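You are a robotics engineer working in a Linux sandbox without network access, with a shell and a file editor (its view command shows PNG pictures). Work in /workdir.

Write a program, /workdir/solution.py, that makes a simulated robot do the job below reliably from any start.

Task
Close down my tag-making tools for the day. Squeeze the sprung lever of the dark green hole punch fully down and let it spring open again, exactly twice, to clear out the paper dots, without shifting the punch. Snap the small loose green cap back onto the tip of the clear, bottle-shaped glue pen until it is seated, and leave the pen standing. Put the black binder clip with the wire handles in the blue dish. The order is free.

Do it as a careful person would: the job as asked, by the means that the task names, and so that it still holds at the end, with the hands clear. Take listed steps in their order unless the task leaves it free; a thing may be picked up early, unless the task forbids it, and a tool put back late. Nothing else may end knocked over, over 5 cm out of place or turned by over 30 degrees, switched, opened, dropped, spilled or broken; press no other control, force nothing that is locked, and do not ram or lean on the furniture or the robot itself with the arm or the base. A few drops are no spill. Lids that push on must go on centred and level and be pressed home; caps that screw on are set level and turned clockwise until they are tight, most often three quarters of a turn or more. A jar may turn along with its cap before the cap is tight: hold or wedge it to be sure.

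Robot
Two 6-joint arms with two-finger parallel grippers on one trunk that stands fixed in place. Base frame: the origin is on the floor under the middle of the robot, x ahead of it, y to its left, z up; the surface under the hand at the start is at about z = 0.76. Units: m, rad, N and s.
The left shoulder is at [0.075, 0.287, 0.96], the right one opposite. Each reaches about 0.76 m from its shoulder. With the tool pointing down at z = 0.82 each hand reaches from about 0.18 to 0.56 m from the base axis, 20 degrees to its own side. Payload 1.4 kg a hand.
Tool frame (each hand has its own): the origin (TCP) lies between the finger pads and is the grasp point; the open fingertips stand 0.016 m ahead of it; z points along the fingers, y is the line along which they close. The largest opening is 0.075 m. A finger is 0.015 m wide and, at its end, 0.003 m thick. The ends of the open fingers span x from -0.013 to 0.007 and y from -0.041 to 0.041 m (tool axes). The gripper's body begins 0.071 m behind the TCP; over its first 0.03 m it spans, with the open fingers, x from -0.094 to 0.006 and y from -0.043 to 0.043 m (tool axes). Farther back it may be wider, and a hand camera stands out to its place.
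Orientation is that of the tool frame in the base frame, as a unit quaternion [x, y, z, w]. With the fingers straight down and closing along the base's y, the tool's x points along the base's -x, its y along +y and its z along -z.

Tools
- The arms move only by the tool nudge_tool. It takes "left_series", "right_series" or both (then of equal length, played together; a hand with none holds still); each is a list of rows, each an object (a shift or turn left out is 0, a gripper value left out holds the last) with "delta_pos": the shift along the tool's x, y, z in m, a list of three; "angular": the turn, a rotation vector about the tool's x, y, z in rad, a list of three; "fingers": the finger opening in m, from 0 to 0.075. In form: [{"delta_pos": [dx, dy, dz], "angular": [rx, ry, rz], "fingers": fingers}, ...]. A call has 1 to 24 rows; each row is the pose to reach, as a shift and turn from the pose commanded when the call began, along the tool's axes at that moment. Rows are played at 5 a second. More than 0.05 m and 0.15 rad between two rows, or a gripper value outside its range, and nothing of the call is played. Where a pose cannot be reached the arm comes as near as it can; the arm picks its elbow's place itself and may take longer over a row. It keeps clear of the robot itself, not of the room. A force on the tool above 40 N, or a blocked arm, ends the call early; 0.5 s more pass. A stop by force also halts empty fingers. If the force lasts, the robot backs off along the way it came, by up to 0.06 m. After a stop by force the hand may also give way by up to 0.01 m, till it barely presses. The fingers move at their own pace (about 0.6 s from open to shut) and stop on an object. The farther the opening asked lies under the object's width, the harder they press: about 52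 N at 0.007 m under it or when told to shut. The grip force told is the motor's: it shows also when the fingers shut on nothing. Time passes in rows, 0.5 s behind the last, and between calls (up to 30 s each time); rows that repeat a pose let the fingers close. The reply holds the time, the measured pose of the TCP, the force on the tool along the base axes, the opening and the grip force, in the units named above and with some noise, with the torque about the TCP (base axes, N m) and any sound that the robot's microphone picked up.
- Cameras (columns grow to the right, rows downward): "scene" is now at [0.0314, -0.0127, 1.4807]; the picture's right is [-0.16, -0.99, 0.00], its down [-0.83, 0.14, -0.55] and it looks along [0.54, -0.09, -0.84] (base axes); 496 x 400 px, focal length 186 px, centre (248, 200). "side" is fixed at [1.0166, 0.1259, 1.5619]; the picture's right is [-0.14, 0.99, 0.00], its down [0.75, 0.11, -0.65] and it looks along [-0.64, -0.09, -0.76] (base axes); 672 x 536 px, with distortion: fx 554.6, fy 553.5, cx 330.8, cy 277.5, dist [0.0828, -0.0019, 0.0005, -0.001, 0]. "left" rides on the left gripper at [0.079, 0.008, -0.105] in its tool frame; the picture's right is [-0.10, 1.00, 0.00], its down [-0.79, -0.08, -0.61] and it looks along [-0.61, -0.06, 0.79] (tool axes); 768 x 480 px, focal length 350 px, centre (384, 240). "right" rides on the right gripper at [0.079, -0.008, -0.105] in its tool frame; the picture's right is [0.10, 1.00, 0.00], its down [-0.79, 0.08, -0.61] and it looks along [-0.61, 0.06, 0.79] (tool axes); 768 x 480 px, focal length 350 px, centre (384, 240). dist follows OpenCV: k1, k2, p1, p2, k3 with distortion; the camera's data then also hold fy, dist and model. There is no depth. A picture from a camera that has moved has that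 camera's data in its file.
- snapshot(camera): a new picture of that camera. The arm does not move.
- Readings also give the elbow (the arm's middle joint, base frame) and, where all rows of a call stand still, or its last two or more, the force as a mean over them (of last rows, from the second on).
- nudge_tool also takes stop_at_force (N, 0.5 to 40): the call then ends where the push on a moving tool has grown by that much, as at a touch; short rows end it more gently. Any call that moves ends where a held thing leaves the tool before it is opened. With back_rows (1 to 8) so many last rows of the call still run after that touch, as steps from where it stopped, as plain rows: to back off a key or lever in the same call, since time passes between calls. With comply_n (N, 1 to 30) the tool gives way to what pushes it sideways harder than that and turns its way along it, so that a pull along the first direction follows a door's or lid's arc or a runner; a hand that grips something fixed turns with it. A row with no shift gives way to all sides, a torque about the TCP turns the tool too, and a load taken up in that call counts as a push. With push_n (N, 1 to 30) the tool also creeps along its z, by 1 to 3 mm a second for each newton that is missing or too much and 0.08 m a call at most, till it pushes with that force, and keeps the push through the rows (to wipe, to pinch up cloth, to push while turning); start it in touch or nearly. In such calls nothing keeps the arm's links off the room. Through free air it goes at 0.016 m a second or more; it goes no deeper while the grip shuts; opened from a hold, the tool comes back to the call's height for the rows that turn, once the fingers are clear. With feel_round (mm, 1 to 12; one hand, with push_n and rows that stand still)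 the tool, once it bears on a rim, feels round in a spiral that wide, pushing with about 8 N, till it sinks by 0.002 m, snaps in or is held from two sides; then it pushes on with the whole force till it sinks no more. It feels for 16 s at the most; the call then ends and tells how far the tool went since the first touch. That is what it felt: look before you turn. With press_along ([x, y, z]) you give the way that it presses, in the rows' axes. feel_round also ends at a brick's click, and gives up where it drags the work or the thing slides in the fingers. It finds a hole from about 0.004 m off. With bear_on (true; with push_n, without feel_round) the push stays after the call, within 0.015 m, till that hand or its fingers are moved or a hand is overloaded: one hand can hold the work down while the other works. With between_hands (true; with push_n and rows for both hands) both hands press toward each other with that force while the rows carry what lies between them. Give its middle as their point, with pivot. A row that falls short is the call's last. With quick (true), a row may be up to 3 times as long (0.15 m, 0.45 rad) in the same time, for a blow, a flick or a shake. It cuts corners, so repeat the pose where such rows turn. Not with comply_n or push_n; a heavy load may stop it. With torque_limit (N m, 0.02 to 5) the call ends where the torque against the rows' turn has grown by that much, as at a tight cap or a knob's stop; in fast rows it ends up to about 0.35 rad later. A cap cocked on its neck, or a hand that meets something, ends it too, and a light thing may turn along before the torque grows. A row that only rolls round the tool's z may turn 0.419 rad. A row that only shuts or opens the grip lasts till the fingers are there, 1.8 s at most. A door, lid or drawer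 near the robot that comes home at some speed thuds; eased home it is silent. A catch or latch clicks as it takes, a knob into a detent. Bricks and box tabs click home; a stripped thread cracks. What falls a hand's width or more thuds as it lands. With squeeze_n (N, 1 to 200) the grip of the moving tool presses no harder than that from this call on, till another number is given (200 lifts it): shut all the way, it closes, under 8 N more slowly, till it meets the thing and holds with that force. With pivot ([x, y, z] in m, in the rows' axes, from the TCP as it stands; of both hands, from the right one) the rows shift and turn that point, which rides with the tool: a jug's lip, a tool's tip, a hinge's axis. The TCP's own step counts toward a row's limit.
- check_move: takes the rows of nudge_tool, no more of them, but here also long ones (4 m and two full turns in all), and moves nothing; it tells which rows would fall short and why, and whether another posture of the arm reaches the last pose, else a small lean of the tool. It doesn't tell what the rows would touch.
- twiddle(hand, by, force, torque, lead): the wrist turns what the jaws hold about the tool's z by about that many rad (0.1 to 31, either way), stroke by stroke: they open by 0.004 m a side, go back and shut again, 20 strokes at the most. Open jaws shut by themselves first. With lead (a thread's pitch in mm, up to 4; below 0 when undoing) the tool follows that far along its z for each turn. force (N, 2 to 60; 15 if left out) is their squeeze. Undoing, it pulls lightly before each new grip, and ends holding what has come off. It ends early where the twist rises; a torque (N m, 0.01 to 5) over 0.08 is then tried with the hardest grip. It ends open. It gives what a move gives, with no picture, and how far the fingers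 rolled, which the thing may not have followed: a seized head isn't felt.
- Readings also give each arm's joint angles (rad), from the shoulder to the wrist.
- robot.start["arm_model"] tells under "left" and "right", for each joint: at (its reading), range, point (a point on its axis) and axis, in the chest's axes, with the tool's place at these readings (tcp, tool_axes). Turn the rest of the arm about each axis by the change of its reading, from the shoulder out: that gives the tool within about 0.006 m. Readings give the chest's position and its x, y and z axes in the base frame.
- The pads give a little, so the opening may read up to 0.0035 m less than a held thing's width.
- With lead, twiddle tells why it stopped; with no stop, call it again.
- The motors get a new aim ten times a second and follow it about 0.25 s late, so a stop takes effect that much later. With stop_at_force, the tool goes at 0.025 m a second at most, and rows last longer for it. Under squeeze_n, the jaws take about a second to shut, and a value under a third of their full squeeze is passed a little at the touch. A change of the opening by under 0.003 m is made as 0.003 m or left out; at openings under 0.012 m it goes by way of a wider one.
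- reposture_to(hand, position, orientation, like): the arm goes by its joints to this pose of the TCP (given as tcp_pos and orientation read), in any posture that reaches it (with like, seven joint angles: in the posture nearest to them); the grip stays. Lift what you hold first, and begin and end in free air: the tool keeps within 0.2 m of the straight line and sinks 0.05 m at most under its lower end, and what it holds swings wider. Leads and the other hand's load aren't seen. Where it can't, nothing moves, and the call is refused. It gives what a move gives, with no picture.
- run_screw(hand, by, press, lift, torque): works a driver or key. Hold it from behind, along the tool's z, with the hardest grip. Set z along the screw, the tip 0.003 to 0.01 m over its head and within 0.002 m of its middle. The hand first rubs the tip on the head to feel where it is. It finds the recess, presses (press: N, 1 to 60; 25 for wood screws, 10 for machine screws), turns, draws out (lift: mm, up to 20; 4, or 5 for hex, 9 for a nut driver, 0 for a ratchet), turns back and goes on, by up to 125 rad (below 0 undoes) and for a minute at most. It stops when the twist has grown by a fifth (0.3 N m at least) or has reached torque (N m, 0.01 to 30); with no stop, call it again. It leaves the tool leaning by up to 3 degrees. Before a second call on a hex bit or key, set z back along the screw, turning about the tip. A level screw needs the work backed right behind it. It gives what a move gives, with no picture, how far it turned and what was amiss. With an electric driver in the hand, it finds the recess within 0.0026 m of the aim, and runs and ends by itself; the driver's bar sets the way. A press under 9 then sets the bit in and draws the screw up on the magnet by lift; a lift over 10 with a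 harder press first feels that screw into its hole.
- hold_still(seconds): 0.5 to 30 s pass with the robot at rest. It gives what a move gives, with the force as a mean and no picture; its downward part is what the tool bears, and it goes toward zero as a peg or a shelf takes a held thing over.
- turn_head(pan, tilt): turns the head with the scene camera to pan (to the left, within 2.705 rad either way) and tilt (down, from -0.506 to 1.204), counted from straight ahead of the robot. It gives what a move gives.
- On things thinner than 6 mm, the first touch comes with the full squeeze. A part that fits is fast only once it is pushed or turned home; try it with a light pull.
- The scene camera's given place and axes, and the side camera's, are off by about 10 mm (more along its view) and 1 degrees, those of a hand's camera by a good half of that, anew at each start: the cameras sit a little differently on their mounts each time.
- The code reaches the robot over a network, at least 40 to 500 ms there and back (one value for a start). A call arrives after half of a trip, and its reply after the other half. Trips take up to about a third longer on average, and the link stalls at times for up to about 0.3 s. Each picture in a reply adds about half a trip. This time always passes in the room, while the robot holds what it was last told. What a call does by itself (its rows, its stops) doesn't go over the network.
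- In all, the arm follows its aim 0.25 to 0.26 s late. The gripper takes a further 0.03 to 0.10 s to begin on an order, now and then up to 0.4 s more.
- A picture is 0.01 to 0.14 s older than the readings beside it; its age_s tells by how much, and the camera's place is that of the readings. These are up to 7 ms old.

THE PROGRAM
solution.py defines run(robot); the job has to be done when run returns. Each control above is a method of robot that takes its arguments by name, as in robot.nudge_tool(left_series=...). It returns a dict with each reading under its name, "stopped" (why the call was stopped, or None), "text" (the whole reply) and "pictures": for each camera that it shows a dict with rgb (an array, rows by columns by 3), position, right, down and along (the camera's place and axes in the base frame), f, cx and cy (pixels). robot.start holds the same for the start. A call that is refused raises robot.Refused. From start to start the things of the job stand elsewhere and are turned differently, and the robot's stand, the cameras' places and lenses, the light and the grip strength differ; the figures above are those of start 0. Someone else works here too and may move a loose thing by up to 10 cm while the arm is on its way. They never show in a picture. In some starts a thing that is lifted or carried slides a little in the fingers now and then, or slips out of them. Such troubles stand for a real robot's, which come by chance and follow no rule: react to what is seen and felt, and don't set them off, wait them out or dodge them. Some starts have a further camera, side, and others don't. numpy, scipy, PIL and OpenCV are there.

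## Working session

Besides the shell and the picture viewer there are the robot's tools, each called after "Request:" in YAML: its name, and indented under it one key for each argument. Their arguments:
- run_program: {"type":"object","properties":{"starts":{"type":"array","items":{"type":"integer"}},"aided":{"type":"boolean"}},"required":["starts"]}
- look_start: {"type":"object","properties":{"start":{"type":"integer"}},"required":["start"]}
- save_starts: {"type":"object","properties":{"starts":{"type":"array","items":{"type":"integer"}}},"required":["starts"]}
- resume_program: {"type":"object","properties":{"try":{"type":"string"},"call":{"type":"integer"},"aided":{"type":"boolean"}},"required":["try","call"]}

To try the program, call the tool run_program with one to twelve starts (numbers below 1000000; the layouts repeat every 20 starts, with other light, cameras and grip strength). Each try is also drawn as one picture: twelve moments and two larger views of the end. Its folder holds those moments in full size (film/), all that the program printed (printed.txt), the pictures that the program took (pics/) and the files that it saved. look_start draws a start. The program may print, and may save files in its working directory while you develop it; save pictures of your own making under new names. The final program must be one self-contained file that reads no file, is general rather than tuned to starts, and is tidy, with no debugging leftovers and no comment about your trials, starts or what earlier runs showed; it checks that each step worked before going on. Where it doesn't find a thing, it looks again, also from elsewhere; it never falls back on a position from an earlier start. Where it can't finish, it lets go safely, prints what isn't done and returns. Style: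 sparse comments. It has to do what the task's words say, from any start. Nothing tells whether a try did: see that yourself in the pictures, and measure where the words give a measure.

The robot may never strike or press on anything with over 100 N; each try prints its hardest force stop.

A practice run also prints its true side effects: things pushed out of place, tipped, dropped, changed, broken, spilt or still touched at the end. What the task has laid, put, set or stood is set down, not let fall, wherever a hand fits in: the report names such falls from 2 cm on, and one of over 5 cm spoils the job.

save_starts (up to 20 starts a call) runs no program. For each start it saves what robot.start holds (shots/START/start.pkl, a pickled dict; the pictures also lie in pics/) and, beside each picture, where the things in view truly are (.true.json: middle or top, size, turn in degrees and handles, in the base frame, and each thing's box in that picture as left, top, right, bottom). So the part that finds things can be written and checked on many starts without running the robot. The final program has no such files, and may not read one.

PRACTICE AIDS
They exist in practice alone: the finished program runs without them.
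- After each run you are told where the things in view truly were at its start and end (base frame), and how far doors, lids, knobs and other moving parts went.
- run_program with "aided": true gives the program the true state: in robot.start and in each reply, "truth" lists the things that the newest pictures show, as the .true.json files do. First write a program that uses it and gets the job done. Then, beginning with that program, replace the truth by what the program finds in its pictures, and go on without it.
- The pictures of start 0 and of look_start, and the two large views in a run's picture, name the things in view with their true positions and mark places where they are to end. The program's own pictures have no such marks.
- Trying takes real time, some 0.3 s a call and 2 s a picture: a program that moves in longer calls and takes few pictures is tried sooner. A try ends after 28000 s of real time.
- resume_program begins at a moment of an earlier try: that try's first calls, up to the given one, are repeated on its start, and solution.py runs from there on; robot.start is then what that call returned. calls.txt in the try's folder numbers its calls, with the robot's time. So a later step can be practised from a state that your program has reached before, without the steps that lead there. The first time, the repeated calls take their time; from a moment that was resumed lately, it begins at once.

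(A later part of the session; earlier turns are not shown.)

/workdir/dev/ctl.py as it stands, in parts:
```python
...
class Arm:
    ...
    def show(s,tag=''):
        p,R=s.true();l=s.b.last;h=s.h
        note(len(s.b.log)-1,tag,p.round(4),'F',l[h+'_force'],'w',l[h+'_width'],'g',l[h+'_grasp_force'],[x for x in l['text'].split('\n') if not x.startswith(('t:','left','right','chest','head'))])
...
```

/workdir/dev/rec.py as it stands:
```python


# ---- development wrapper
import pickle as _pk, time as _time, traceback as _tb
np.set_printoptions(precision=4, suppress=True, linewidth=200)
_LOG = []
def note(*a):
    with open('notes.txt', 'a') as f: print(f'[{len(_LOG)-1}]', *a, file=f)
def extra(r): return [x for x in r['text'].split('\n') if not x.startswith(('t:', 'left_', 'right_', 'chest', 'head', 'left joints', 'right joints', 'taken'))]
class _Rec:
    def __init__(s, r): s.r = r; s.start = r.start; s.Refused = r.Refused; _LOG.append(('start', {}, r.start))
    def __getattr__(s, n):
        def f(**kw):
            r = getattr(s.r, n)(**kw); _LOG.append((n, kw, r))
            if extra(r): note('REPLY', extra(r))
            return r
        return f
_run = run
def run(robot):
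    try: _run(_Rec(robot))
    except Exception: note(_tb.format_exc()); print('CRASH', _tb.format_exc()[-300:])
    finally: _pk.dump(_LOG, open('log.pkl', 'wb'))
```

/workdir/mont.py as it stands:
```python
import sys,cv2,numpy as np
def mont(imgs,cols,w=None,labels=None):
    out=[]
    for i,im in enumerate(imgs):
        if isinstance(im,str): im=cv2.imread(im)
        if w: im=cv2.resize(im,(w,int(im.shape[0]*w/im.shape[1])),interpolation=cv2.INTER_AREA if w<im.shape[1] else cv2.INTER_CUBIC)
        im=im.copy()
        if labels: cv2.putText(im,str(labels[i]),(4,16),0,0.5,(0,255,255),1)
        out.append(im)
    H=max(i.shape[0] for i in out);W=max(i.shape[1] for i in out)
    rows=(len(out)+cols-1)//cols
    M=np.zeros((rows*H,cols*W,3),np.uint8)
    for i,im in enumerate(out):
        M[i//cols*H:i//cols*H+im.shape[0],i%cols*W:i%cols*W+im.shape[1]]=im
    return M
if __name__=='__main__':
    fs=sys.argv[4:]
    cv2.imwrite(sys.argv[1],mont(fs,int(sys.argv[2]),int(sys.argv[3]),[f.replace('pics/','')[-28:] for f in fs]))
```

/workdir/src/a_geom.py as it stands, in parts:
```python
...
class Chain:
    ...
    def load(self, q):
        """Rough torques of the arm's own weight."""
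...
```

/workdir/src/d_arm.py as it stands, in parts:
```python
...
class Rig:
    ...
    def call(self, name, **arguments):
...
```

Request:
run_program:
  starts: [1,2,3,4,5,6,7,8]

```text
start 1: the program ran to its end; ended at 316 s after 196 calls; force stops 0; side effects: none; picture: runs/010_start1/film.png
truly, at the start (base frame, m): punch lever middle [0.333, -0.12, 0.81], turned to -0.0 degrees (shut 0.0, open 22.0); glue pen middle [0.479, -0.064, 0.817], turned 123.0 degrees; binder clip middle [0.483, 0.199, 0.768], turned 127.0 degrees; blue sorting dish middle [0.547, 0.121, 0.776], turned -53.0 degrees; one-hole punch middle [0.322, -0.11, 0.78], turned -135.0 degrees; cap of the glue pen middle [0.481, 0.057, 0.769], turned -135.0 degrees; staple magazine middle [0.444, -0.302, 0.774], turned to -0.0 degrees (shut 0.0, open 4.0); stapler arm middle [0.461, -0.288, 0.774], turned to -0.0 degrees (shut 0.0, open 7.0); rose-gold stapler middle [0.437, -0.311, 0.774], turned -32.0 degrees; brown kraft card middle [0.475, -0.318, 0.76], turned -101.0 degrees; strip of white gauze middle [0.223, -0.407, 0.761], its own corners [[0.257, -0.341, 0.761], [0.16, -0.45, 0.76], [0.187, -0.473, 0.76], [0.283, -0.363, 0.762]], 96% lying open; cream hang card with a checked header middle [0.582, -0.164, 0.762], turned -130.0 degrees; aged tan card middle [0.547, -0.285, 0.761], turned -180.0 degrees; plain white card middle [0.608, -0.173, 0.76], turned -142.0 degrees; strip of tape backing middle [0.555, -0.31, 0.762], its own corners [[0.557, -0.296, 0.763], [0.546, -0.321, 0.762], [0.552, -0.326, 0.762], [0.564, -0.298, 0.763]], 100% lying open
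truly, at the end (base frame, m): punch lever middle [0.334, -0.12, 0.81], turned to -0.0 degrees (shut 0.0, open 22.0); glue pen middle [0.478, -0.066, 0.817], turned 126.0 degrees; binder clip middle [0.54, 0.125, 0.774], turned 70.0 degrees; blue sorting dish middle [0.547, 0.121, 0.776], turned -53.0 degrees; strip of white gauze middle [0.223, -0.407, 0.761], its own corners [[0.257, -0.341, 0.761], [0.16, -0.45, 0.76], [0.187, -0.473, 0.76], [0.283, -0.363, 0.762]], 96% lying open; art brush middle [0.35, -0.541, 0.765], turned -45.0 degrees; pale yellow card middle [0.456, -0.424, 0.76], turned -141.0 degrees; rose-gold stapler middle [0.437, -0.311, 0.774], turned -32.0 degrees; cut-out tea card middle [0.488, -0.484, 0.764], turned -149.0 degrees; open white scrap box middle [0.512, -0.495, 0.782], turned -139.0 degrees; staple magazine middle [0.444, -0.302, 0.774], turned to -0.0 degrees (shut 0.0, open 4.0); narrow dust flap of the white box middle [0.553, -0.445, 0.81], turned to -0.0 degrees (shut 155.0, open 0.0); cut-out ticket card middle [0.525, -0.524, 0.764], turned -123.0 degrees; stapler arm middle [0.461, -0.288, 0.774], turned to -0.0 degrees (shut 0.0, open 7.0); brown kraft card middle [0.475, -0.318, 0.76], turned -101.0 degrees; strip of peeled liner middle [0.545, -0.426, 0.764], turned -152.0 degrees
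truly, parts that move: punch lever turns from 0 (shut) to 22 (open) degrees: -0 at the start, -0 to 22 on the way, -0 at the end; staple magazine turns from 0 (shut) to 4 (open) degrees: -0 at the start, -0 to -0 on the way, -0 at the end; stapler arm turns from 0 (shut) to 7 (open) degrees: -0 at the start, -0 to -0 on the way, -0 at the end; narrow dust flap of the white box turns from 155 (shut) to 0 (open) degrees: -0 at the start, -0 to -0 on the way, -0 at the end; blue side tab of the game carton turns from -5 (shut) to 150 (open) degrees: -0 at the start, -0 to -0 on the way, -0 at the end; barcode flap of the game carton turns from -5 (shut) to 150 (open) degrees: -0 at the start, -0 to -0 on the way, -0 at the end

start 2: the program ran to its end; ended at 295 s after 167 calls; force stops 0; side effects: none; picture: runs/010_start2/film.png
truly, at the start (base frame, m): punch lever middle [0.297, -0.156, 0.81], turned to -0.0 degrees (shut 0.0, open 22.0); glue pen middle [0.387, 0.057, 0.817], turned -159.0 degrees; binder clip middle [0.5, 0.138, 0.768], turned 18.0 degrees; blue sorting dish middle [0.615, 0.086, 0.776], turned 20.0 degrees; one-hole punch middle [0.286, -0.145, 0.78], turned -135.0 degrees; cap of the glue pen middle [0.445, 0.021, 0.769], turned -135.0 degrees; stapler arm middle [0.426, -0.324, 0.774], turned to -0.0 degrees (shut 0.0, open 7.0); staple magazine middle [0.408, -0.338, 0.774], turned to -0.0 degrees (shut 0.0, open 4.0); rose-gold stapler middle [0.402, -0.347, 0.774], turned -32.0 degrees; cream hang card with a checked header middle [0.547, -0.199, 0.762], turned -130.0 degrees; brown kraft card middle [0.439, -0.353, 0.76], turned -101.0 degrees; plain white card middle [0.573, -0.209, 0.76], turned -142.0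 degrees; aged tan card middle [0.512, -0.32, 0.761], turned -180.0 degrees; blue side tab of the game carton middle [0.626, -0.104, 0.772], turned to -0.0 degrees (shut -5.0, open 150.0); strip of tape backing middle [0.52, -0.346, 0.762], its own corners [[0.522, -0.331, 0.763], [0.51, -0.357, 0.762], [0.517, -0.361, 0.762], [0.528, -0.333, 0.763]], 100% lying open; windmill postage stamp middle [0.622, -0.23, 0.762], turned -131.0 degrees
truly, at the end (base frame, m): punch lever middle [0.298, -0.155, 0.81], turned to -0.0 degrees (shut 0.0, open 22.0); glue pen middle [0.387, 0.057, 0.817], turned -159.0 degrees; binder clip middle [0.606, 0.088, 0.772], turned 69.0 degrees; blue sorting dish middle [0.614, 0.087, 0.776], turned 20.0 degrees; strip of white gauze middle [0.187, -0.442, 0.761], its own corners [[0.221, -0.377, 0.761], [0.124, -0.485, 0.76], [0.152, -0.509, 0.76], [0.248, -0.398, 0.762]], 96% lying open; art brush middle [0.315, -0.576, 0.765], turned -45.0 degrees; pale yellow card middle [0.421, -0.46, 0.76], turned -141.0 degrees; rose-gold stapler middle [0.402, -0.347, 0.774], turned -32.0 degrees; staple magazine middle [0.408, -0.338, 0.774], turned to -0.0 degrees (shut 0.0, open 4.0); cut-out tea card middle [0.452, -0.519, 0.764], turned -149.0 degrees; stapler arm middle [0.426, -0.324, 0.774], turned to -0.0 degrees (shut 0.0, open 7.0); open white scrap box middle [0.477, -0.53, 0.782], turned -139.0 degrees; brown kraft card middle [0.439, -0.353, 0.76], turned -101.0 degrees; narrow dust flap of the white box middle [0.518, -0.48, 0.81], turned to -0.0 degrees (shut 155.0, open 0.0); cut-out ticket card middle [0.49, -0.56, 0.764], turned -123.0 degrees; strip of peeled liner middle [0.51, -0.461, 0.764], turned -152.0 degrees
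truly, parts that move: punch lever turns from 0 (shut) to 22 (open) degrees: -0 at the start, -0 to 22 on the way, -0 at the end; stapler arm turns from 0 (shut) to 7 (open) degrees: -0 at the start, -0 to -0 on the way, -0 at the end; staple magazine turns from 0 (shut) to 4 (open) degrees: -0 at the start, -0 to -0 on the way, -0 at the end; blue side tab of the game carton turns from -5 (shut) to 150 (open) degrees: -0 at the start, -0 to -0 on the way, -0 at the end; narrow dust flap of the white box turns from 155 (shut) to 0 (open) degrees: -0 at the start, -0 to -0 on the way, -0 at the end; barcode flap of the game carton turns from -5 (shut) to 150 (open) degrees: -0 at the start, -0 to -0 on the way, -0 at the end

start 3: the program ran to its end; ended at 262 s after 152 calls; force stops 0; side effects: none; picture: runs/010_start3/film.png
truly, at the start (base frame, m): punch lever middle [0.262, -0.191, 0.81], turned to -0.0 degrees (shut 0.0, open 22.0); glue pen middle [0.438, -0.061, 0.817], turned -107.0 degrees; binder clip middle [0.351, 0.071, 0.768], turned -72.0 degrees; blue sorting dish middle [0.535, 0.25, 0.776], turned -57.0 degrees; one-hole punch middle [0.251, -0.18, 0.78], turned -135.0 degrees; cap of the glue pen middle [0.41, -0.014, 0.769], turned -135.0 degrees; cream hang card with a checked header middle [0.511, -0.235, 0.762], turned -130.0 degrees; stapler arm middle [0.39, -0.359, 0.774], turned to -0.0 degrees (shut 0.0, open 7.0); staple magazine middle [0.373, -0.373, 0.774], turned to -0.0 degrees (shut 0.0, open 4.0); plain white card middle [0.538, -0.244, 0.76], turned -142.0 degrees; rose-gold stapler middle [0.366, -0.382, 0.774], turned -32.0 degrees; blue side tab of the game carton middle [0.591, -0.14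, 0.772], turned to -0.0 degrees (shut -5.0, open 150.0); brown kraft card middle [0.404, -0.388, 0.76], turned -101.0 degrees; aged tan card middle [0.477, -0.356, 0.761], turned -180.0 degrees; windmill postage stamp middle [0.587, -0.266, 0.762], turned -131.0 degrees; strip of tape backing middle [0.485, -0.381, 0.762], its own corners [[0.486, -0.366, 0.763], [0.475, -0.392, 0.762], [0.482, -0.396, 0.762], [0.493, -0.368, 0.763]], 100% lying open
truly, at the end (base frame, m): punch lever middle [0.262, -0.191, 0.81], turned to -0.0 degrees (shut 0.0, open 22.0); glue pen middle [0.44, -0.063, 0.817], turned -118.0 degrees; binder clip middle [0.541, 0.249, 0.772], turned -96.0 degrees; blue sorting dish middle [0.535, 0.25, 0.776], turned -57.0 degrees; rose-gold stapler middle [0.366, -0.382, 0.774], turned -32.0 degrees; art brush middle [0.279, -0.612, 0.765], turned -45.0 degrees; pale yellow card middle [0.385, -0.495, 0.76], turned -141.0 degrees; staple magazine middle [0.373, -0.373, 0.774], turned to -0.0 degrees (shut 0.0, open 4.0); stapler arm middle [0.39, -0.359, 0.774], turned to -0.0 degrees (shut 0.0, open 7.0); cut-out tea card middle [0.417, -0.555, 0.764], turned -149.0 degrees; brown kraft card middle [0.404, -0.388, 0.76], turned -101.0 degrees; narrow dust flap of the white box middle [0.482, -0.515, 0.81], turned to -0.0 degrees (shut 155.0, open 0.0); open white scrap box middle [0.442, -0.565, 0.782], turned -139.0 degrees; piece of inked corrugated board middle [0.479, -0.486, 0.762], turned -135.0 degrees; strip of peeled liner middle [0.475, -0.496, 0.764], turned -152.0 degrees; cut-out ticket card middle [0.455, -0.595, 0.764], turned -123.0 degrees
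truly, parts that move: punch lever turns from 0 (shut) to 22 (open) degrees: -0 at the start, -0 to 22 on the way, -0 at the end; stapler arm turns from 0 (shut) to 7 (open) degrees: -0 at the start, -0 to -0 on the way, -0 at the end; staple magazine turns from 0 (shut) to 4 (open) degrees: -0 at the start, -0 to -0 on the way, -0 at the end; blue side tab of the game carton turns from -5 (shut) to 150 (open) degrees: -0 at the start, -0 to -0 on the way, -0 at the end; narrow dust flap of the white box turns from 155 (shut) to 0 (open) degrees: -0 at the start, -0 to -0 on the way, -0 at the end; barcode flap of the game carton turns from -5 (shut) to 150 (open) degrees: -0 at the start, -0 to -0 on the way, -0 at the end

start 4: the program ran to its end; ended at 252 s after 176 calls; force stops 0; side effects: glue pen tipped; glue pen was pushed out of place; picture: runs/010_start4/film.png
truly, at the start (base frame, m): punch lever middle [0.333, -0.12, 0.81], turned to -0.0 degrees (shut 0.0, open 22.0); glue pen middle [0.413, -0.072, 0.817], turned -169.0 degrees; binder clip middle [0.589, 0.025, 0.768], turned -161.0 degrees; blue sorting dish middle [0.642, 0.354, 0.776], turned 28.0 degrees; one-hole punch middle [0.322, -0.11, 0.78], turned -135.0 degrees; cap of the glue pen middle [0.481, 0.057, 0.769], turned -135.0 degrees; staple magazine middle [0.444, -0.302, 0.774], turned to -0.0 degrees (shut 0.0, open 4.0); stapler arm middle [0.461, -0.288, 0.774], turned to -0.0 degrees (shut 0.0, open 7.0); rose-gold stapler middle [0.437, -0.311, 0.774], turned -32.0 degrees; brown kraft card middle [0.475, -0.318, 0.76], turned -101.0 degrees; cream hang card with a checked header middle [0.582, -0.164, 0.762], turned -130.0 degrees; aged tan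 card middle [0.547, -0.285, 0.761], turned -180.0 degrees; plain white card middle [0.608, -0.173, 0.76], turned -142.0 degrees; strip of tape backing middle [0.555, -0.31, 0.762], its own corners [[0.557, -0.296, 0.763], [0.546, -0.321, 0.762], [0.552, -0.326, 0.762], [0.564, -0.298, 0.763]], 100% lying open
truly, at the end (base frame, m): punch lever middle [0.333, -0.12, 0.81], turned to -0.0 degrees (shut 0.0, open 22.0); glue pen middle [0.397, 0.082, 0.774], turned -86.0 degrees; binder clip middle [0.647, 0.354, 0.772], turned -85.0 degrees; blue sorting dish middle [0.642, 0.354, 0.776], turned 28.0 degrees; art brush middle [0.35, -0.541, 0.765], turned -45.0 degrees; pale yellow card middle [0.456, -0.424, 0.76], turned -141.0 degrees; rose-gold stapler middle [0.437, -0.311, 0.774], turned -32.0 degrees; cut-out tea card middle [0.488, -0.484, 0.764], turned -149.0 degrees; staple magazine middle [0.444, -0.302, 0.774], turned to -0.0 degrees (shut 0.0, open 4.0); open white scrap box middle [0.513, -0.495, 0.782], turned -139.0 degrees; stapler arm middle [0.461, -0.288, 0.774], turned to -0.0 degrees (shut 0.0, open 7.0); narrow dust flap of the white box middle [0.553, -0.444, 0.81], turned to -0.0 degrees (shut 155.0, open 0.0); brown kraft card middle [0.475, -0.318, 0.76], turned -101.0 degrees; cut-out ticket card middle [0.525, -0.524, 0.764], turned -123.0 degrees; strip of peeled liner middle [0.546, -0.426, 0.764], turned -152.0 degrees; piece of inked corrugated board middle [0.55, -0.416, 0.762], turned -135.0 degrees
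truly, parts that move: punch lever turns from 0 (shut) to 22 (open) degrees: -0 at the start, -0 to -0 on the way, -0 at the end; staple magazine turns from 0 (shut) to 4 (open) degrees: -0 at the start, -0 to -0 on the way, -0 at the end; stapler arm turns from 0 (shut) to 7 (open) degrees: -0 at the start, -0 to -0 on the way, -0 at the end; narrow dust flap of the white box turns from 155 (shut) to 0 (open) degrees: -0 at the start, -0 to -0 on the way, -0 at the end; blue side tab of the game carton turns from -5 (shut) to 150 (open) degrees: -0 at the start, -0 to -0 on the way, -0 at the end; barcode flap of the game carton turns from -5 (shut) to 150 (open) degrees: -0 at the start, -0 to -0 on the way, -0 at the end
the cap did not snap on
the glue pen is nowhere to be seen

start 5: the program ran to its end; ended at 287 s after 181 calls; force stops 0; side effects: none; picture: runs/010_start5/film.png
truly, at the start (base frame, m): punch lever middle [0.297, -0.156, 0.81], turned to -0.0 degrees (shut 0.0, open 22.0); glue pen middle [0.313, -0.044, 0.817], turned -103.0 degrees; binder clip middle [0.467, 0.087, 0.768], turned 22.0 degrees; blue sorting dish middle [0.641, 0.234, 0.776], turned 15.0 degrees; one-hole punch middle [0.286, -0.145, 0.78], turned -135.0 degrees; cap of the glue pen middle [0.445, 0.021, 0.769], turned -135.0 degrees; stapler arm middle [0.426, -0.324, 0.774], turned to -0.0 degrees (shut 0.0, open 7.0); staple magazine middle [0.408, -0.337, 0.774], turned to -0.0 degrees (shut 0.0, open 4.0); rose-gold stapler middle [0.402, -0.347, 0.774], turned -32.0 degrees; cream hang card with a checked header middle [0.547, -0.199, 0.762], turned -130.0 degrees; brown kraft card middle [0.439, -0.353, 0.76], turned -101.0 degrees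; plain white card middle [0.573, -0.209, 0.76], turned -142.0 degrees; aged tan card middle [0.512, -0.32, 0.761], turned -180.0 degrees; blue side tab of the game carton middle [0.626, -0.104, 0.772], turned to -0.0 degrees (shut -5.0, open 150.0); strip of tape backing middle [0.52, -0.346, 0.762], its own corners [[0.522, -0.331, 0.763], [0.51, -0.357, 0.762], [0.517, -0.361, 0.762], [0.528, -0.333, 0.763]], 100% lying open; strip of white gauze middle [0.187, -0.442, 0.761], its own corners [[0.221, -0.377, 0.761], [0.124, -0.485, 0.76], [0.152, -0.509, 0.76], [0.248, -0.398, 0.762]], 96% lying open
truly, at the end (base frame, m): punch lever middle [0.298, -0.155, 0.81], turned to -0.0 degrees (shut 0.0, open 22.0); glue pen middle [0.312, -0.044, 0.817], turned -104.0 degrees; binder clip middle [0.634, 0.233, 0.772], turned 83.0 degrees; blue sorting dish middle [0.641, 0.234, 0.776], turned 15.0 degrees; strip of white gauze middle [0.187, -0.442, 0.761], its own corners [[0.221, -0.377, 0.761], [0.124, -0.485, 0.76], [0.152, -0.509, 0.76], [0.248, -0.398, 0.762]], 96% lying open; art brush middle [0.315, -0.576, 0.765], turned -45.0 degrees; pale yellow card middle [0.421, -0.46, 0.76], turned -141.0 degrees; rose-gold stapler middle [0.402, -0.347, 0.774], turned -32.0 degrees; staple magazine middle [0.408, -0.337, 0.774], turned to -0.0 degrees (shut 0.0, open 4.0); cut-out tea card middle [0.452, -0.519, 0.764], turned -149.0 degrees; stapler arm middle [0.426, -0.324, 0.774], turned to -0.0 degrees (shut 0.0, open 7.0); open white scrap box middle [0.477, -0.53, 0.782], turned -139.0 degrees; brown kraft card middle [0.439, -0.353, 0.76], turned -101.0 degrees; narrow dust flap of the white box middle [0.518, -0.48, 0.81], turned to -0.0 degrees (shut 155.0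, open 0.0); cut-out ticket card middle [0.49, -0.56, 0.764], turned -123.0 degrees; strip of peeled liner middle [0.51, -0.461, 0.764], turned -152.0 degrees
truly, parts that move: punch lever turns from 0 (shut) to 22 (open) degrees: -0 at the start, -0 to 22 on the way, -0 at the end; stapler arm turns from 0 (shut) to 7 (open) degrees: -0 at the start, -0 to -0 on the way, -0 at the end; staple magazine turns from 0 (shut) to 4 (open) degrees: -0 at the start, -0 to -0 on the way, -0 at the end; blue side tab of the game carton turns from -5 (shut) to 150 (open) degrees: -0 at the start, -0 to -0 on the way, -0 at the end; narrow dust flap of the white box turns from 155 (shut) to 0 (open) degrees: -0 at the start, -0 to -0 on the way, -0 at the end; barcode flap of the game carton turns from -5 (shut) to 150 (open) degrees: -0 at the start, -0 to -0 on the way, -0 at the end

start 6: the program ran to its end; ended at 239 s after 156 calls; force stops 2, the hardest at 40 N; side effects: none; picture: runs/010_start6/film.png
truly, at the start (base frame, m): punch lever middle [0.262, -0.191, 0.81], turned to -0.0 degrees (shut 0.0, open 22.0); glue pen middle [0.342, 0.013, 0.817], turned 3.0 degrees; binder clip middle [0.357, 0.117, 0.768], turned 119.0 degrees; blue sorting dish middle [0.651, 0.216, 0.776], turned 72.0 degrees; one-hole punch middle [0.251, -0.18, 0.78], turned -135.0 degrees; cap of the glue pen middle [0.41, -0.014, 0.769], turned -135.0 degrees; cream hang card with a checked header middle [0.511, -0.235, 0.762], turned -130.0 degrees; stapler arm middle [0.39, -0.359, 0.774], turned to -0.0 degrees (shut 0.0, open 7.0); staple magazine middle [0.373, -0.373, 0.774], turned to -0.0 degrees (shut 0.0, open 4.0); plain white card middle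 [0.538, -0.244, 0.76], turned -142.0 degrees; rose-gold stapler middle [0.366, -0.382, 0.774], turned -32.0 degrees; blue side tab of the game carton middle [0.591, -0.14, 0.772], turned to -0.0 degrees (shut -5.0, open 150.0); brown kraft card middle [0.404, -0.388, 0.76], turned -101.0 degrees; aged tan card middle [0.477, -0.356, 0.761], turned -180.0 degrees; windmill postage stamp middle [0.587, -0.266, 0.762], turned -131.0 degrees; strip of tape backing middle [0.485, -0.381, 0.762], its own corners [[0.486, -0.366, 0.763], [0.475, -0.392, 0.762], [0.482, -0.396, 0.762], [0.493, -0.368, 0.763]], 100% lying open
truly, at the end (base frame, m): punch lever middle [0.262, -0.191, 0.81], turned to -0.0 degrees (shut 0.0, open 22.0); glue pen middle [0.342, 0.013, 0.817], turned 3.0 degrees; binder clip middle [0.563, 0.232, 0.768], turned 86.0 degrees; blue sorting dish middle [0.651, 0.216, 0.776], turned 72.0 degrees; rose-gold stapler middle [0.366, -0.382, 0.774], turned -32.0 degrees; pale yellow card middle [0.385, -0.495, 0.76], turned -141.0 degrees; staple magazine middle [0.373, -0.373, 0.774], turned to -0.0 degrees (shut 0.0, open 4.0); art brush middle [0.279, -0.612, 0.765], turned -45.0 degrees; stapler arm middle [0.39, -0.359, 0.774], turned to -0.0 degrees (shut 0.0, open 7.0); cut-out tea card middle [0.417, -0.555, 0.764], turned -149.0 degrees; brown kraft card middle [0.404, -0.388, 0.76], turned -101.0 degrees; narrow dust flap of the white box middle [0.482, -0.515, 0.81], turned to -0.0 degrees (shut 155.0, open 0.0); open white scrap box middle [0.442, -0.565, 0.782], turned -139.0 degrees; piece of inked corrugated board middle [0.479, -0.486, 0.762], turned -135.0 degrees; strip of peeled liner middle [0.475, -0.496, 0.764], turned -152.0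 degrees; cut-out ticket card middle [0.455, -0.595, 0.764], turned -123.0 degrees
truly, parts that move: punch lever turns from 0 (shut) to 22 (open) degrees: -0 at the start, -0 to 22 on the way, -0 at the end; stapler arm turns from 0 (shut) to 7 (open) degrees: -0 at the start, -0 to -0 on the way, -0 at the end; staple magazine turns from 0 (shut) to 4 (open) degrees: -0 at the start, -0 to -0 on the way, -0 at the end; blue side tab of the game carton turns from -5 (shut) to 150 (open) degrees: -0 at the start, -0 to -0 on the way, -0 at the end; narrow dust flap of the white box turns from 155 (shut) to 0 (open) degrees: -0 at the start, -0 to -0 on the way, -0 at the end; barcode flap of the game carton turns from -5 (shut) to 150 (open) degrees: -0 at the start, -0 to -0 on the way, -0 at the end
the left arm was stopped on its way

start 7: the program ran to its end; ended at 296 s after 190 calls; force stops 0; side effects: none; picture: runs/010_start7/film.png
truly, at the start (base frame, m): punch lever middle [0.297, -0.156, 0.81], turned to -0.0 degrees (shut 0.0, open 22.0); glue pen middle [0.463, -0.035, 0.817], turned 15.0 degrees; binder clip middle [0.538, 0.12, 0.768], turned 128.0 degrees; blue sorting dish middle [0.66, 0.204, 0.776], turned -37.0 degrees; one-hole punch middle [0.286, -0.145, 0.78], turned -135.0 degrees; cap of the glue pen middle [0.445, 0.021, 0.769], turned -135.0 degrees; stapler arm middle [0.426, -0.324, 0.774], turned to -0.0 degrees (shut 0.0, open 7.0); staple magazine middle [0.408, -0.338, 0.774], turned to -0.0 degrees (shut 0.0, open 4.0); rose-gold stapler middle [0.402, -0.347, 0.774], turned -32.0 degrees; cream hang card with a checked header middle [0.547, -0.199, 0.762], turned -130.0 degrees; brown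 kraft card middle [0.439, -0.353, 0.76], turned -101.0 degrees; plain white card middle [0.573, -0.209, 0.76], turned -142.0 degrees; aged tan card middle [0.512, -0.32, 0.761], turned -180.0 degrees; strip of tape backing middle [0.52, -0.346, 0.762], its own corners [[0.522, -0.331, 0.763], [0.51, -0.357, 0.762], [0.517, -0.361, 0.762], [0.528, -0.333, 0.763]], 100% lying open; blue side tab of the game carton middle [0.626, -0.104, 0.772], turned to -0.0 degrees (shut -5.0, open 150.0); windmill postage stamp middle [0.622, -0.23, 0.762], turned -131.0 degrees
truly, at the end (base frame, m): punch lever middle [0.298, -0.155, 0.81], turned to -0.0 degrees (shut 0.0, open 22.0); glue pen middle [0.464, -0.036, 0.817], turned 18.0 degrees; binder clip middle [0.65, 0.205, 0.772], turned 83.0 degrees; blue sorting dish middle [0.657, 0.204, 0.776], turned -38.0 degrees; art brush middle [0.315, -0.576, 0.765], turned -45.0 degrees; pale yellow card middle [0.421, -0.46, 0.76], turned -141.0 degrees; rose-gold stapler middle [0.402, -0.347, 0.774], turned -32.0 degrees; staple magazine middle [0.408, -0.338, 0.774], turned to -0.0 degrees (shut 0.0, open 4.0); cut-out tea card middle [0.452, -0.519, 0.764], turned -149.0 degrees; open white scrap box middle [0.477, -0.53, 0.782], turned -139.0 degrees; stapler arm middle [0.426, -0.324, 0.774], turned to -0.0 degrees (shut 0.0, open 7.0); narrow dust flap of the white box middle [0.518, -0.48, 0.81], turned to -0.0 degrees (shut 155.0, open 0.0); brown kraft card middle [0.439, -0.353, 0.76], turned -101.0 degrees; cut-out ticket card middle [0.49, -0.56, 0.764], turned -123.0 degrees; strip of peeled liner middle [0.51, -0.461, 0.764], turned -152.0 degrees; piece of inked corrugated board middle [0.515, -0.451, 0.762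], turned -135.0 degrees
truly, parts that move: punch lever turns from 0 (shut) to 22 (open) degrees: -0 at the start, -0 to 22 on the way, -0 at the end; stapler arm turns from 0 (shut) to 7 (open) degrees: -0 at the start, -0 to -0 on the way, -0 at the end; staple magazine turns from 0 (shut) to 4 (open) degrees: -0 at the start, -0 to -0 on the way, -0 at the end; blue side tab of the game carton turns from -5 (shut) to 150 (open) degrees: -0 at the start, -0 to -0 on the way, -0 at the end; narrow dust flap of the white box turns from 155 (shut) to 0 (open) degrees: -0 at the start, -0 to -0 on the way, -0 at the end; barcode flap of the game carton turns from -5 (shut) to 150 (open) degrees: -0 at the start, -0 to -0 on the way, -0 at the end

start 8: the program ran to its end; ended at 315 s after 198 calls; force stops 0; side effects: none; picture: runs/010_start8/film.png
truly, at the start (base frame, m): punch lever middle [0.333, -0.191, 0.81], turned to -0.0 degrees (shut 0.0, open 22.0); glue pen middle [0.545, -0.042, 0.817], turned 165.0 degrees; binder clip middle [0.482, 0.156, 0.768], turned 96.0 degrees; blue sorting dish middle [0.629, 0.198, 0.776], turned 54.0 degrees; rose-gold stapler middle [0.437, -0.382, 0.774], turned -32.0 degrees; art brush middle [0.35, -0.612, 0.765], turned -45.0 degrees; staple magazine middle [0.444, -0.373, 0.774], turned to -0.0 degrees (shut 0.0, open 4.0); pale yellow card middle [0.456, -0.495, 0.76], turned -141.0 degrees; stapler arm middle [0.461, -0.359, 0.774], turned to -0.0 degrees (shut 0.0, open 7.0); brown kraft card middle [0.475, -0.388, 0.76], turned -101.0 degrees; cut-out tea card middle [0.488, -0.555, 0.764], turned -149.0 degrees; cap of the glue pen middle [0.481, -0.014, 0.769], turned -135.0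 degrees; open white scrap box middle [0.513, -0.565, 0.782], turned -139.0 degrees; narrow dust flap of the white box middle [0.553, -0.515, 0.81], turned to -0.0 degrees (shut 155.0, open 0.0); piece of inked corrugated board middle [0.55, -0.486, 0.762], turned -135.0 degrees; strip of peeled liner middle [0.546, -0.496, 0.764], turned -152.0 degrees
truly, at the end (base frame, m): punch lever middle [0.333, -0.191, 0.81], turned to -0.0 degrees (shut 0.0, open 22.0); glue pen middle [0.537, -0.032, 0.817], turned 164.0 degrees; binder clip middle [0.622, 0.198, 0.772], turned 80.0 degrees; blue sorting dish middle [0.629, 0.198, 0.776], turned 54.0 degrees; strip of white gauze middle [0.223, -0.477, 0.761], its own corners [[0.257, -0.412, 0.761], [0.16, -0.521, 0.76], [0.187, -0.544, 0.76], [0.283, -0.434, 0.762]], 96% lying open; art brush middle [0.35, -0.612, 0.765], turned -45.0 degrees; rose-gold stapler middle [0.437, -0.382, 0.774], turned -32.0 degrees; pale yellow card middle [0.456, -0.495, 0.76], turned -141.0 degrees; staple magazine middle [0.444, -0.373, 0.774], turned to -0.0 degrees (shut 0.0, open 4.0); stapler arm middle [0.461, -0.359, 0.774], turned to -0.0 degrees (shut 0.0, open 7.0); brown kraft card middle [0.475, -0.388, 0.76], turned -101.0 degrees; cut-out tea card middle [0.488, -0.555, 0.764], turned -149.0 degrees; open white scrap box middle [0.513, -0.565, 0.782], turned -139.0 degrees; narrow dust flap of the white box middle [0.553, -0.515, 0.81], turned to -0.0 degrees (shut 155.0, open 0.0); piece of inked corrugated board middle [0.55, -0.486, 0.762], turned -135.0 degrees; strip of peeled liner middle [0.546, -0.496, 0.764], turned -152.0 degrees
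truly, parts that move: punch lever turns from 0 (shut) to 22 (open) degrees: -0 at the start, -0 to 22 on the way, -0 at the end; staple magazine turns from 0 (shut) to 4 (open) degrees: -0 at the start, -0 to -0 on the way, -0 at the end; stapler arm turns from 0 (shut) to 7 (open) degrees: -0 at the start, -0 to -0 on the way, -0 at the end; narrow dust flap of the white box turns from 155 (shut) to 0 (open) degrees: -0 at the start, -0 to -0 on the way, -0 at the end; barcode flap of the game carton turns from -5 (shut) to 150 (open) degrees: -0 at the start, -0 to -0 on the way, -0 at the end; blue side tab of the game carton turns from -5 (shut) to 150 (open) degrees: -0 at the start, -0 to -0 on the way, -0 at the end
```

```bash
cd /workdir; python3 sumry.py 010; grep -n "press\|settle\|axis\|held" runs/010_start4/notes.txt | head -32 | cut -c1-130
```

```text
010_start1 minlink 4|f:cap 0.9|f:pen 0.74|f:punch 0.86|f:clip 0.79|f:dish 0.93|plan cap 1.452 R|@54 held 0.99 [0.7 0.7] 0.0119|@64 held 0.97 [0.1 0.4] 0.0119|snap@10.5|plan clip 1.67|@106 clip width 0.031|plan drop 0.0|@113 clip width 0.031|plan punch 0.9 R|thud@23.9/23.0|thud@24.2/23.9
010_start2 minlink 4|f:cap 0.82|f:pen 0.79|f:punch 0.86|f:clip 0.72|f:dish 0.92|plan cap 2.224|@43 check cap 0.0 1.0 [0. 0. 0.]|f:cap 0.67|@50 MOVED the cap was moved|plan cap 2.232|@58 check cap 0.0 1.0 [0. 0. 0.]|f:cap 0.67|@65 MOVED the cap was moved|plan cap 2.243|@73 check cap 0.0 1.0 [0. 0. 0.]|f:cap 0.67|@80 MOVED the cap was moved|plan cap 2.253|@88 check cap 0.0 1.0 [0. 0. 0.]|f:cap 0.67|@95 MOVED the cap was moved|plan clip 0.16|@101 check binder clip 0.81 1.0 [ -1. 4.5 -10.7]|@103 check binder clip 0.77 1.0 [-1.1 4.8 -7.6]|@109 clip width 0.0311|plan drop 0.22|@114 check blue dish 0.91 1.0 [-0.1 2.9 0. ]|@117 clip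 width 0.0311|plan punch 0.8 R|thud@23.1/24.8|@147 check hole punch 0.85 1.0 [ 2.5 2.3 24.5]|thud@22.7/24.4|@165 check hole punch 0.85 1.0 [ 2.6 2.5 33.2]
010_start3 minlink 3|f:cap 0.85|f:pen 0.72|f:punch 0.84|f:clip 0.82|f:dish 0.93|plan cap 2.411|@52 held 0.99 [-0.7 1.6] 0.0113|@60 held 0.99 [-0.2 -0. ] 0.0113|snap@10.5|plan clip 0.20|@94 clip width 0.0308|plan drop 0.0|@102 clip width 0.0308|plan punch 0.7 R|thud@22.4/24.6|thud@22.9/25.4
010_start4 minlink 1|f:cap 0.89|f:pen 0.72|f:punch 0.86|f:clip 0.77|f:dish 0.92|plan cap 1.085|@59 held 0.99 [-0.4 2.3] 0.0108|@66 held 0.96 [ 0.4 -0.9] 0.0105|@106 REPLY ['heard: thud']|@109 TROUBLE the cap did not snap on|plan clip 0.35|@111 check glue pen 0.71 1.0 [ 61.2 -46.7 0. ]|f:pen 0.56|@117 MOVED the glue pen was moved|plan clip 0.35|@119 check glue pen 0.58 1.0 [ 4.6 -1.4 0. ]|@123 check binder clip 0.61 1.0 [-0.8 2.6 2.1]|@138 clip width 0.0308|plan drop 0.0|@145 clip width 0.0308|plan punch 1.0 R|@153 check glue pen 0.5 0.97 [ 25.6 -32.4 0. ]|f:pen 0.33 None|f:pen 0.36 None|@175 TROUBLE the glue pen is nowhere to be seen
010_start5 minlink 4|f:cap 0.88|f:pen 0.77|f:punch 0.78|f:clip 0.78|f:dish 0.93|plan cap 1.222 R|@49 held 0.98 [0.3 0.4] 0.0115|@56 held 0.97 [-0.1 0.6] 0.0113|snap@10.5|plan clip 0.12|@85 check glue pen 0.62 1.0 [-0.7 0.2 0. ]|@89 check binder clip 0.82 1.0 [ -1.7 3.7 -79.5]|@91 check binder clip 0.74 1.0 [ -1.9 4.8 -117.1]|f:clip 0.8|@98 MOVED the clip was moved|plan clip 0.13|@100 check glue pen 0.61 1.0 [-0.9 -0.2 0. ]|@104 check binder clip 0.82 1.0 [ -0.7 3.1 -56.5]|@106 check binder clip 0.75 1.0 [ -1.4 4.2 -121.9]|@111 clip width 0.0312|plan drop 0.22|@118 clip width 0.031|plan punch 0.8 R|thud@24.3/26.0|thud@23.0/25.5
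010_start6 minlink 4|f:cap 0.8|f:pen 0.83|f:punch 0.85|f:clip 0.79|f:dish 0.94|plan cap 2.242|@50 held 0.99 [-0.1 1.8] 0.0117|@58 held 0.98 [0.1 0.2] 0.0117|snap@9.0|plan clip 0.31|@88 check binder clip 0.0 1.0 [0. 0. 0.]|f:clip 0.79|@95 MOVED the clip was moved|plan clip 2.73|@107 clip width 0.031|plan drop 0.89|@111 REPLY ['stops so far: 1, the hardest at 40 N', 'stopped in row 5 (left hand): the force on the tool passed its limit at 40 N (the readings are from after the stop); the commanded pose is now the |@111 TROUBLE the left arm was stopped on its way|plan punch 0.6 R|@112 REPLY ['stops so far: 2, the hardest at 40 N', 'stopped in row 2 (left hand): the force on the tool passed its limit at 40 N (the readings are from after the stop); the commanded pose is now the |@113 REPLY ['stops so far: 2, the hardest at 40 N']|@114 REPLY ['stops so far: 2, the hardest at 40 N']|@116 REPLY ['stops so far: 2, the hardest at 40 N']|@117 REPLY ['stops so far: 2, the hardest at 40 N']|@119 REPLY ['stops so far: 2, the hardest at 40 N']|@120 REPLY ['stops so far: 2, the hardest at 40 N']|@121 REPLY ['stops so far: 2, the hardest at 40 N']|@122 REPLY ['stops so far: 2, the hardest at 40 N']|@123 REPLY ['stops so far: 2, the hardest at 40 N']|@124 REPLY ['stops so far: 2, the hardest at 40 N']|@125 REPLY ['stops so far: 2, the hardest at 40 N']|@126 REPLY ['stops so far: 2, the hardest at 40 N']|@127 REPLY ['stops so far: 2, the hardest at 40 N']|@128 REPLY ['stops so far: 2, the hardest at 40 N']|@129 REPLY ['stops so far: 2, the hardest at 40 N']|@130 REPLY ['stops so far: 2, the hardest at 40 N']|@131 REPLY ['heard: thud', 'stops so far: 2, the hardest at 40 N']|@132 REPLY ['stops so far: 2, the hardest at 40 N']|@133 REPLY ['stops so far: 2, the hardest at 40 N']|@134 REPLY ['stops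 so far: 2, the hardest at 40 N']|@135 REPLY ['stops so far: 2, the hardest at 40 N']|@136 REPLY ['stops so far: 2, the hardest at 40 N']|@138 REPLY ['stops so far: 2, the hardest at 40 N']|@139 REPLY ['stops so far: 2, the hardest at 40 N']|@140 REPLY ['stops so far: 2, the hardest at 40 N']|@141 REPLY ['stops so far: 2, the hardest at 40 N']|@142 REPLY ['stops so far: 2, the hardest at 40 N']|@143 REPLY ['stops so far: 2, the hardest at 40 N']|@144 REPLY ['stops so far: 2, the hardest at 40 N']|@145 REPLY ['stops so far: 2, the hardest at 40 N']|@146 REPLY ['stops so far: 2, the hardest at 40 N']|@147 REPLY ['stops so far: 2, the hardest at 40 N']|@148 REPLY ['stops so far: 2, the hardest at 40 N']|@149 REPLY ['heard: thud', 'stops so far: 2, the hardest at 40 N']|@150 REPLY ['stops so far: 2, the hardest at 40 N']|@151 REPLY ['stops so far: 2, the hardest at 40 N']|@152 REPLY ['stops so far: 2, the hardest at 40 N']|@153 REPLY ['stops so far: 2, the hardest at 40 N']|@155 REPLY ['stops so far: 2, the hardest at 40 N']|@156 REPLY ['stops so far: 2, the hardest at 40 N']
010_start7 minlink 5|f:cap 0.86|f:pen 0.81|f:punch 0.88|f:clip 0.72|f:dish 0.94|plan cap 2.375|@51 held 0.99 [-0.4 1.9] 0.0112|@59 held 0.99 [0.1 0.1] 0.0112|snap@10.5|plan clip 0.18|@91 check binder clip 0.0 1.0 [0. 0. 0.]|f:clip 0.84|@98 MOVED the clip was moved|plan clip 0.13|@127 clip width 0.031|plan drop 0.22|@132 check blue dish 0.0 0.0 [0. 0. 0.]|@134 clip width 0.031|plan punch 0.8 R|thud@21.9/24.6|thud@24.2/26.3
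010_start8 minlink 4|f:cap 0.9|f:pen 0.82|f:punch 0.88|f:clip 0.82|f:dish 0.94|plan cap 1.972|@46 held 0.99 [-1. 0.9] 0.0111|@54 held 0.95 [0.3 0.1] 0.0111|@54 check glue pen 0.76 0.99 [ 5.2 -3.8 0. ]|f:pen 0.72|@68 held 0.96 [ 0.1 -0.2] 0.0109|@68 check glue pen 0.76 1.0 [ 6.1 -6.1 0. ]|f:pen 0.72|@82 held 0.96 [ 0.1 -0. ] 0.0109|@82 check glue pen 0.76 1.0 [ 4.3 -4.8 0. ]|f:pen 0.69|snap@9.0|plan clip 0.08|@125 check glue pen 0.73 1.0 [-8.9 10.1 0. ]|f:pen 0.72|@131 MOVED the glue pen was moved|plan clip 0.08|@143 clip width 0.0309|plan drop 0.0|@150 clip width 0.0309|plan punch 0.9 R|thud@21.9/24.5|thud@23.1/24.8
11:[47]   settle 4 [-0.1  0.4  0.9  0.4  0.4  2.3]
12:[57]   settle 9 [-0.1  0.8  0.2  4.2  1.7 -3.1]
13:[59]   held 0.99 [-0.4  2.3] 0.0108
14:[65]   settle 1 [ 0.2  0.7 -0.6  0.8 -1.8  0.7]
15:[66]   held 0.96 [ 0.4 -0.9] 0.0105
16:[66]   axis [0. 0. 0.]
18:[72]   settle 6 [-0.4 -0.1 -0.1 -0.6 -5.7 -2.1]
19:[75]   settle 3 [-1.   2.5 -3.1 -1.8 -2.7 -0.1]
20:[78]   settle 3 [ -0.9   0.2   4.2 -13.7 -20.   -1.3]
21:[78]   settle 0 [ -0.9   0.2   0.2 -13.7 -20.   -1.3]
22:[79]   press 1.5 [  0.7  -0.6 101.7] [-0.5, -0.2, 2.5] 3.5 [ 0.  -2.8 -0.7 -1.6  0.1 -1.8]
23:[80]   press 3.0 [  3.   -2.5 100.9] [-5.9, 6.4, 2.6] 4.6 [ -0.6  -1.2   2.3 -17.4   0.1  -1. ]
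24:[81]   press 4.5 [  2.5  -2.3 100.6] [-5.8, 5.3, 3.9] 6.0 [  0.2  -0.2   1.1 -14.3   1.7   0.2]
25:[82]   press 6.0 [ 2.6 -3.8 99.9] [-1.3, 2.4, 5.8] 7.1 [  1.4  -0.6   5.8 -23.9  -0.5  -0.7]
26:[83]   press 7.5 [ 2.2 -2.3 99.4] [-4.9, 4.0, 6.7] 8.6 [ -0.6   2.9  -0.4 -13.1  -2.5  -2.6]
27:[84]   press 9.0 [ 1.9 -2.5 99.3] [2.1, -2.0, 9.9] 10.0 [  0.1   3.   -0.2 -13.1  -2.   -1.1]
28:[85]   press 10.5 [ 1.  -1.7 99. ] [1.2, -0.9, 10.5] 11.4 [ 0.8  5.5 -4.8 -4.1  0.5  3.4]
29:[86]   press 12.0 [ 0.2 -1.7 98.5] [-1.9, 1.3, 11.3] 12.8 [ 1.6  5.6 -3.4 -3.6 -0.3  2.5]
30:[87]   press 14.5 [ 1.7 -2.4 97.2] [-5.2, 2.3, 13.6] 14.9 [ 0.2 10.3 -5.9 -8.7 -2.1  0.7]
31:[88]   press 17.0 [ 1.4 -2.4 96.7] [-1.3, 1.6, 14.8] 17.2 [ 1.3 10.3 -4.2 -9.7  0.1  1.3]
32:[89]   press 19.5 [ 0.9 -2.2 96.6] [0.1, -1.0, 18.2] 19.7 [ 0.7  9.8 -3.  -9.1 -3.  -0.6]
33:[90]   press 22.0 [ 0.6 -2.1 94.1] [0.6, -2.0, 21.0] 21.5 [  1.4   7.4  11.6 -23.1  -2.   -0. ]
34:[91]   press 24.5 [ 1.1 -2.3 93.4] [-1.5, 2.0, 22.6] 23.9 [  0.6  12.2   5.2 -19.7  -2.2   3.7]
35:[92]   press 27.0 [ 1.  -2.8 90.6] [0.2, -1.6, 25.0] 25.6 [  1.6  15.6  10.3 -28.3  -1.8   4.6]
36:[93]   press 29.5 [ 1.1 -3.1 86.6] [-3.2, 0.3, 24.8] 27.2 [  1.   26.3   6.3 -29.4  -4.7   2.6]
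37:[94]   press 32.0 [-62.3  63.6  -2.4] [2.3, -2.9, 6.3] 8.0 [  2.5 173.7  95.4 126.2   1.2   1.5]
38:[95]   press 29.1 [-61.9  63.6  -2. ] [1.2, -1.3, 2.9] 4.4 [  0.2 172.9  95.2 125.8  -2.5   1.9]
39:[96]   press 26.2 [-61.8  63.7  -1.6] [2.7, -4.0, 1.4] 0.9 [ -0.1 172.2  94.8 126.9  -2.5   1.6]
40:[97]   press 23.3 [-63.1  64.8  -0.8] [-1.3, 0.5, -0.8] -2.6 [  0.9 171.7  93.7 135.5  -1.1   2.4]
41:[98]   press 20.4 [-56.4  58.2   6.9] [1.9, -1.8, -0.9] -3.2 [  0.5 160.   77.1 129.6   0.1   2.9]
42:[99]   press 17.5 [-50.6  52.2  16.5] [-1.1, 0.0, -1.9] -3.2 [  0.8 144.1  62.1 128.1   0.5   3.2]
43:[100]   press 14.5 [-42.4  43.9  29.1] [4.8, -5.9, -1.6] -2.2 [  0.4 116.8  55.9 109.7   0.3   1.6]
```

```bash
cd /workdir; sed -i "s/'left joints', 'right joints', 'taken'/'left joints', 'right joints', 'taken', 'stops so far'/" dev/rec.py; cat > show.py <<'E'
# show.py cols width run:call[:x:y:half] ...
import sys,pickle,cv2,numpy as np
from mont import mont
ims=[];lab=[];C={}
for a in sys.argv[3:]:
    r,n,*c=a.split(':')
    if r not in C: C={r:pickle.load(open(f'runs/{r}/log.pkl','rb'))}
    for k in n.split(','):
        k=int(k)
        while C[r][k][0]!='snapshot': k+=1
        im=list(C[r][k][2]['pictures'].values())[0]['rgb'][...,::-1]
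        if c:
            x,y,h=map(int,c);im=cv2.copyMakeBorder(im,300,300,300,300,0)[y+300-h:y+300+h,x+300-h:x+300+h]
        ims.append(im[::-1,::-1]);lab.append(f'{r[4:]} {k}')
cv2.imwrite('v/a.png',mont(ims,int(sys.argv[1]),int(sys.argv[2]),lab))
E
python3 show.py 6 300 010_start4:44,59,66,108:384:180:110 010_start8:46,54,68,82,120:384:180:110 010_start7:51,59,85:384:180:110; cp v/a.png v/b.png; python3 show.py 4 460 010_start2:37,41,43,45,47,49 010_start6:84,88
```

```text
(no output)
```

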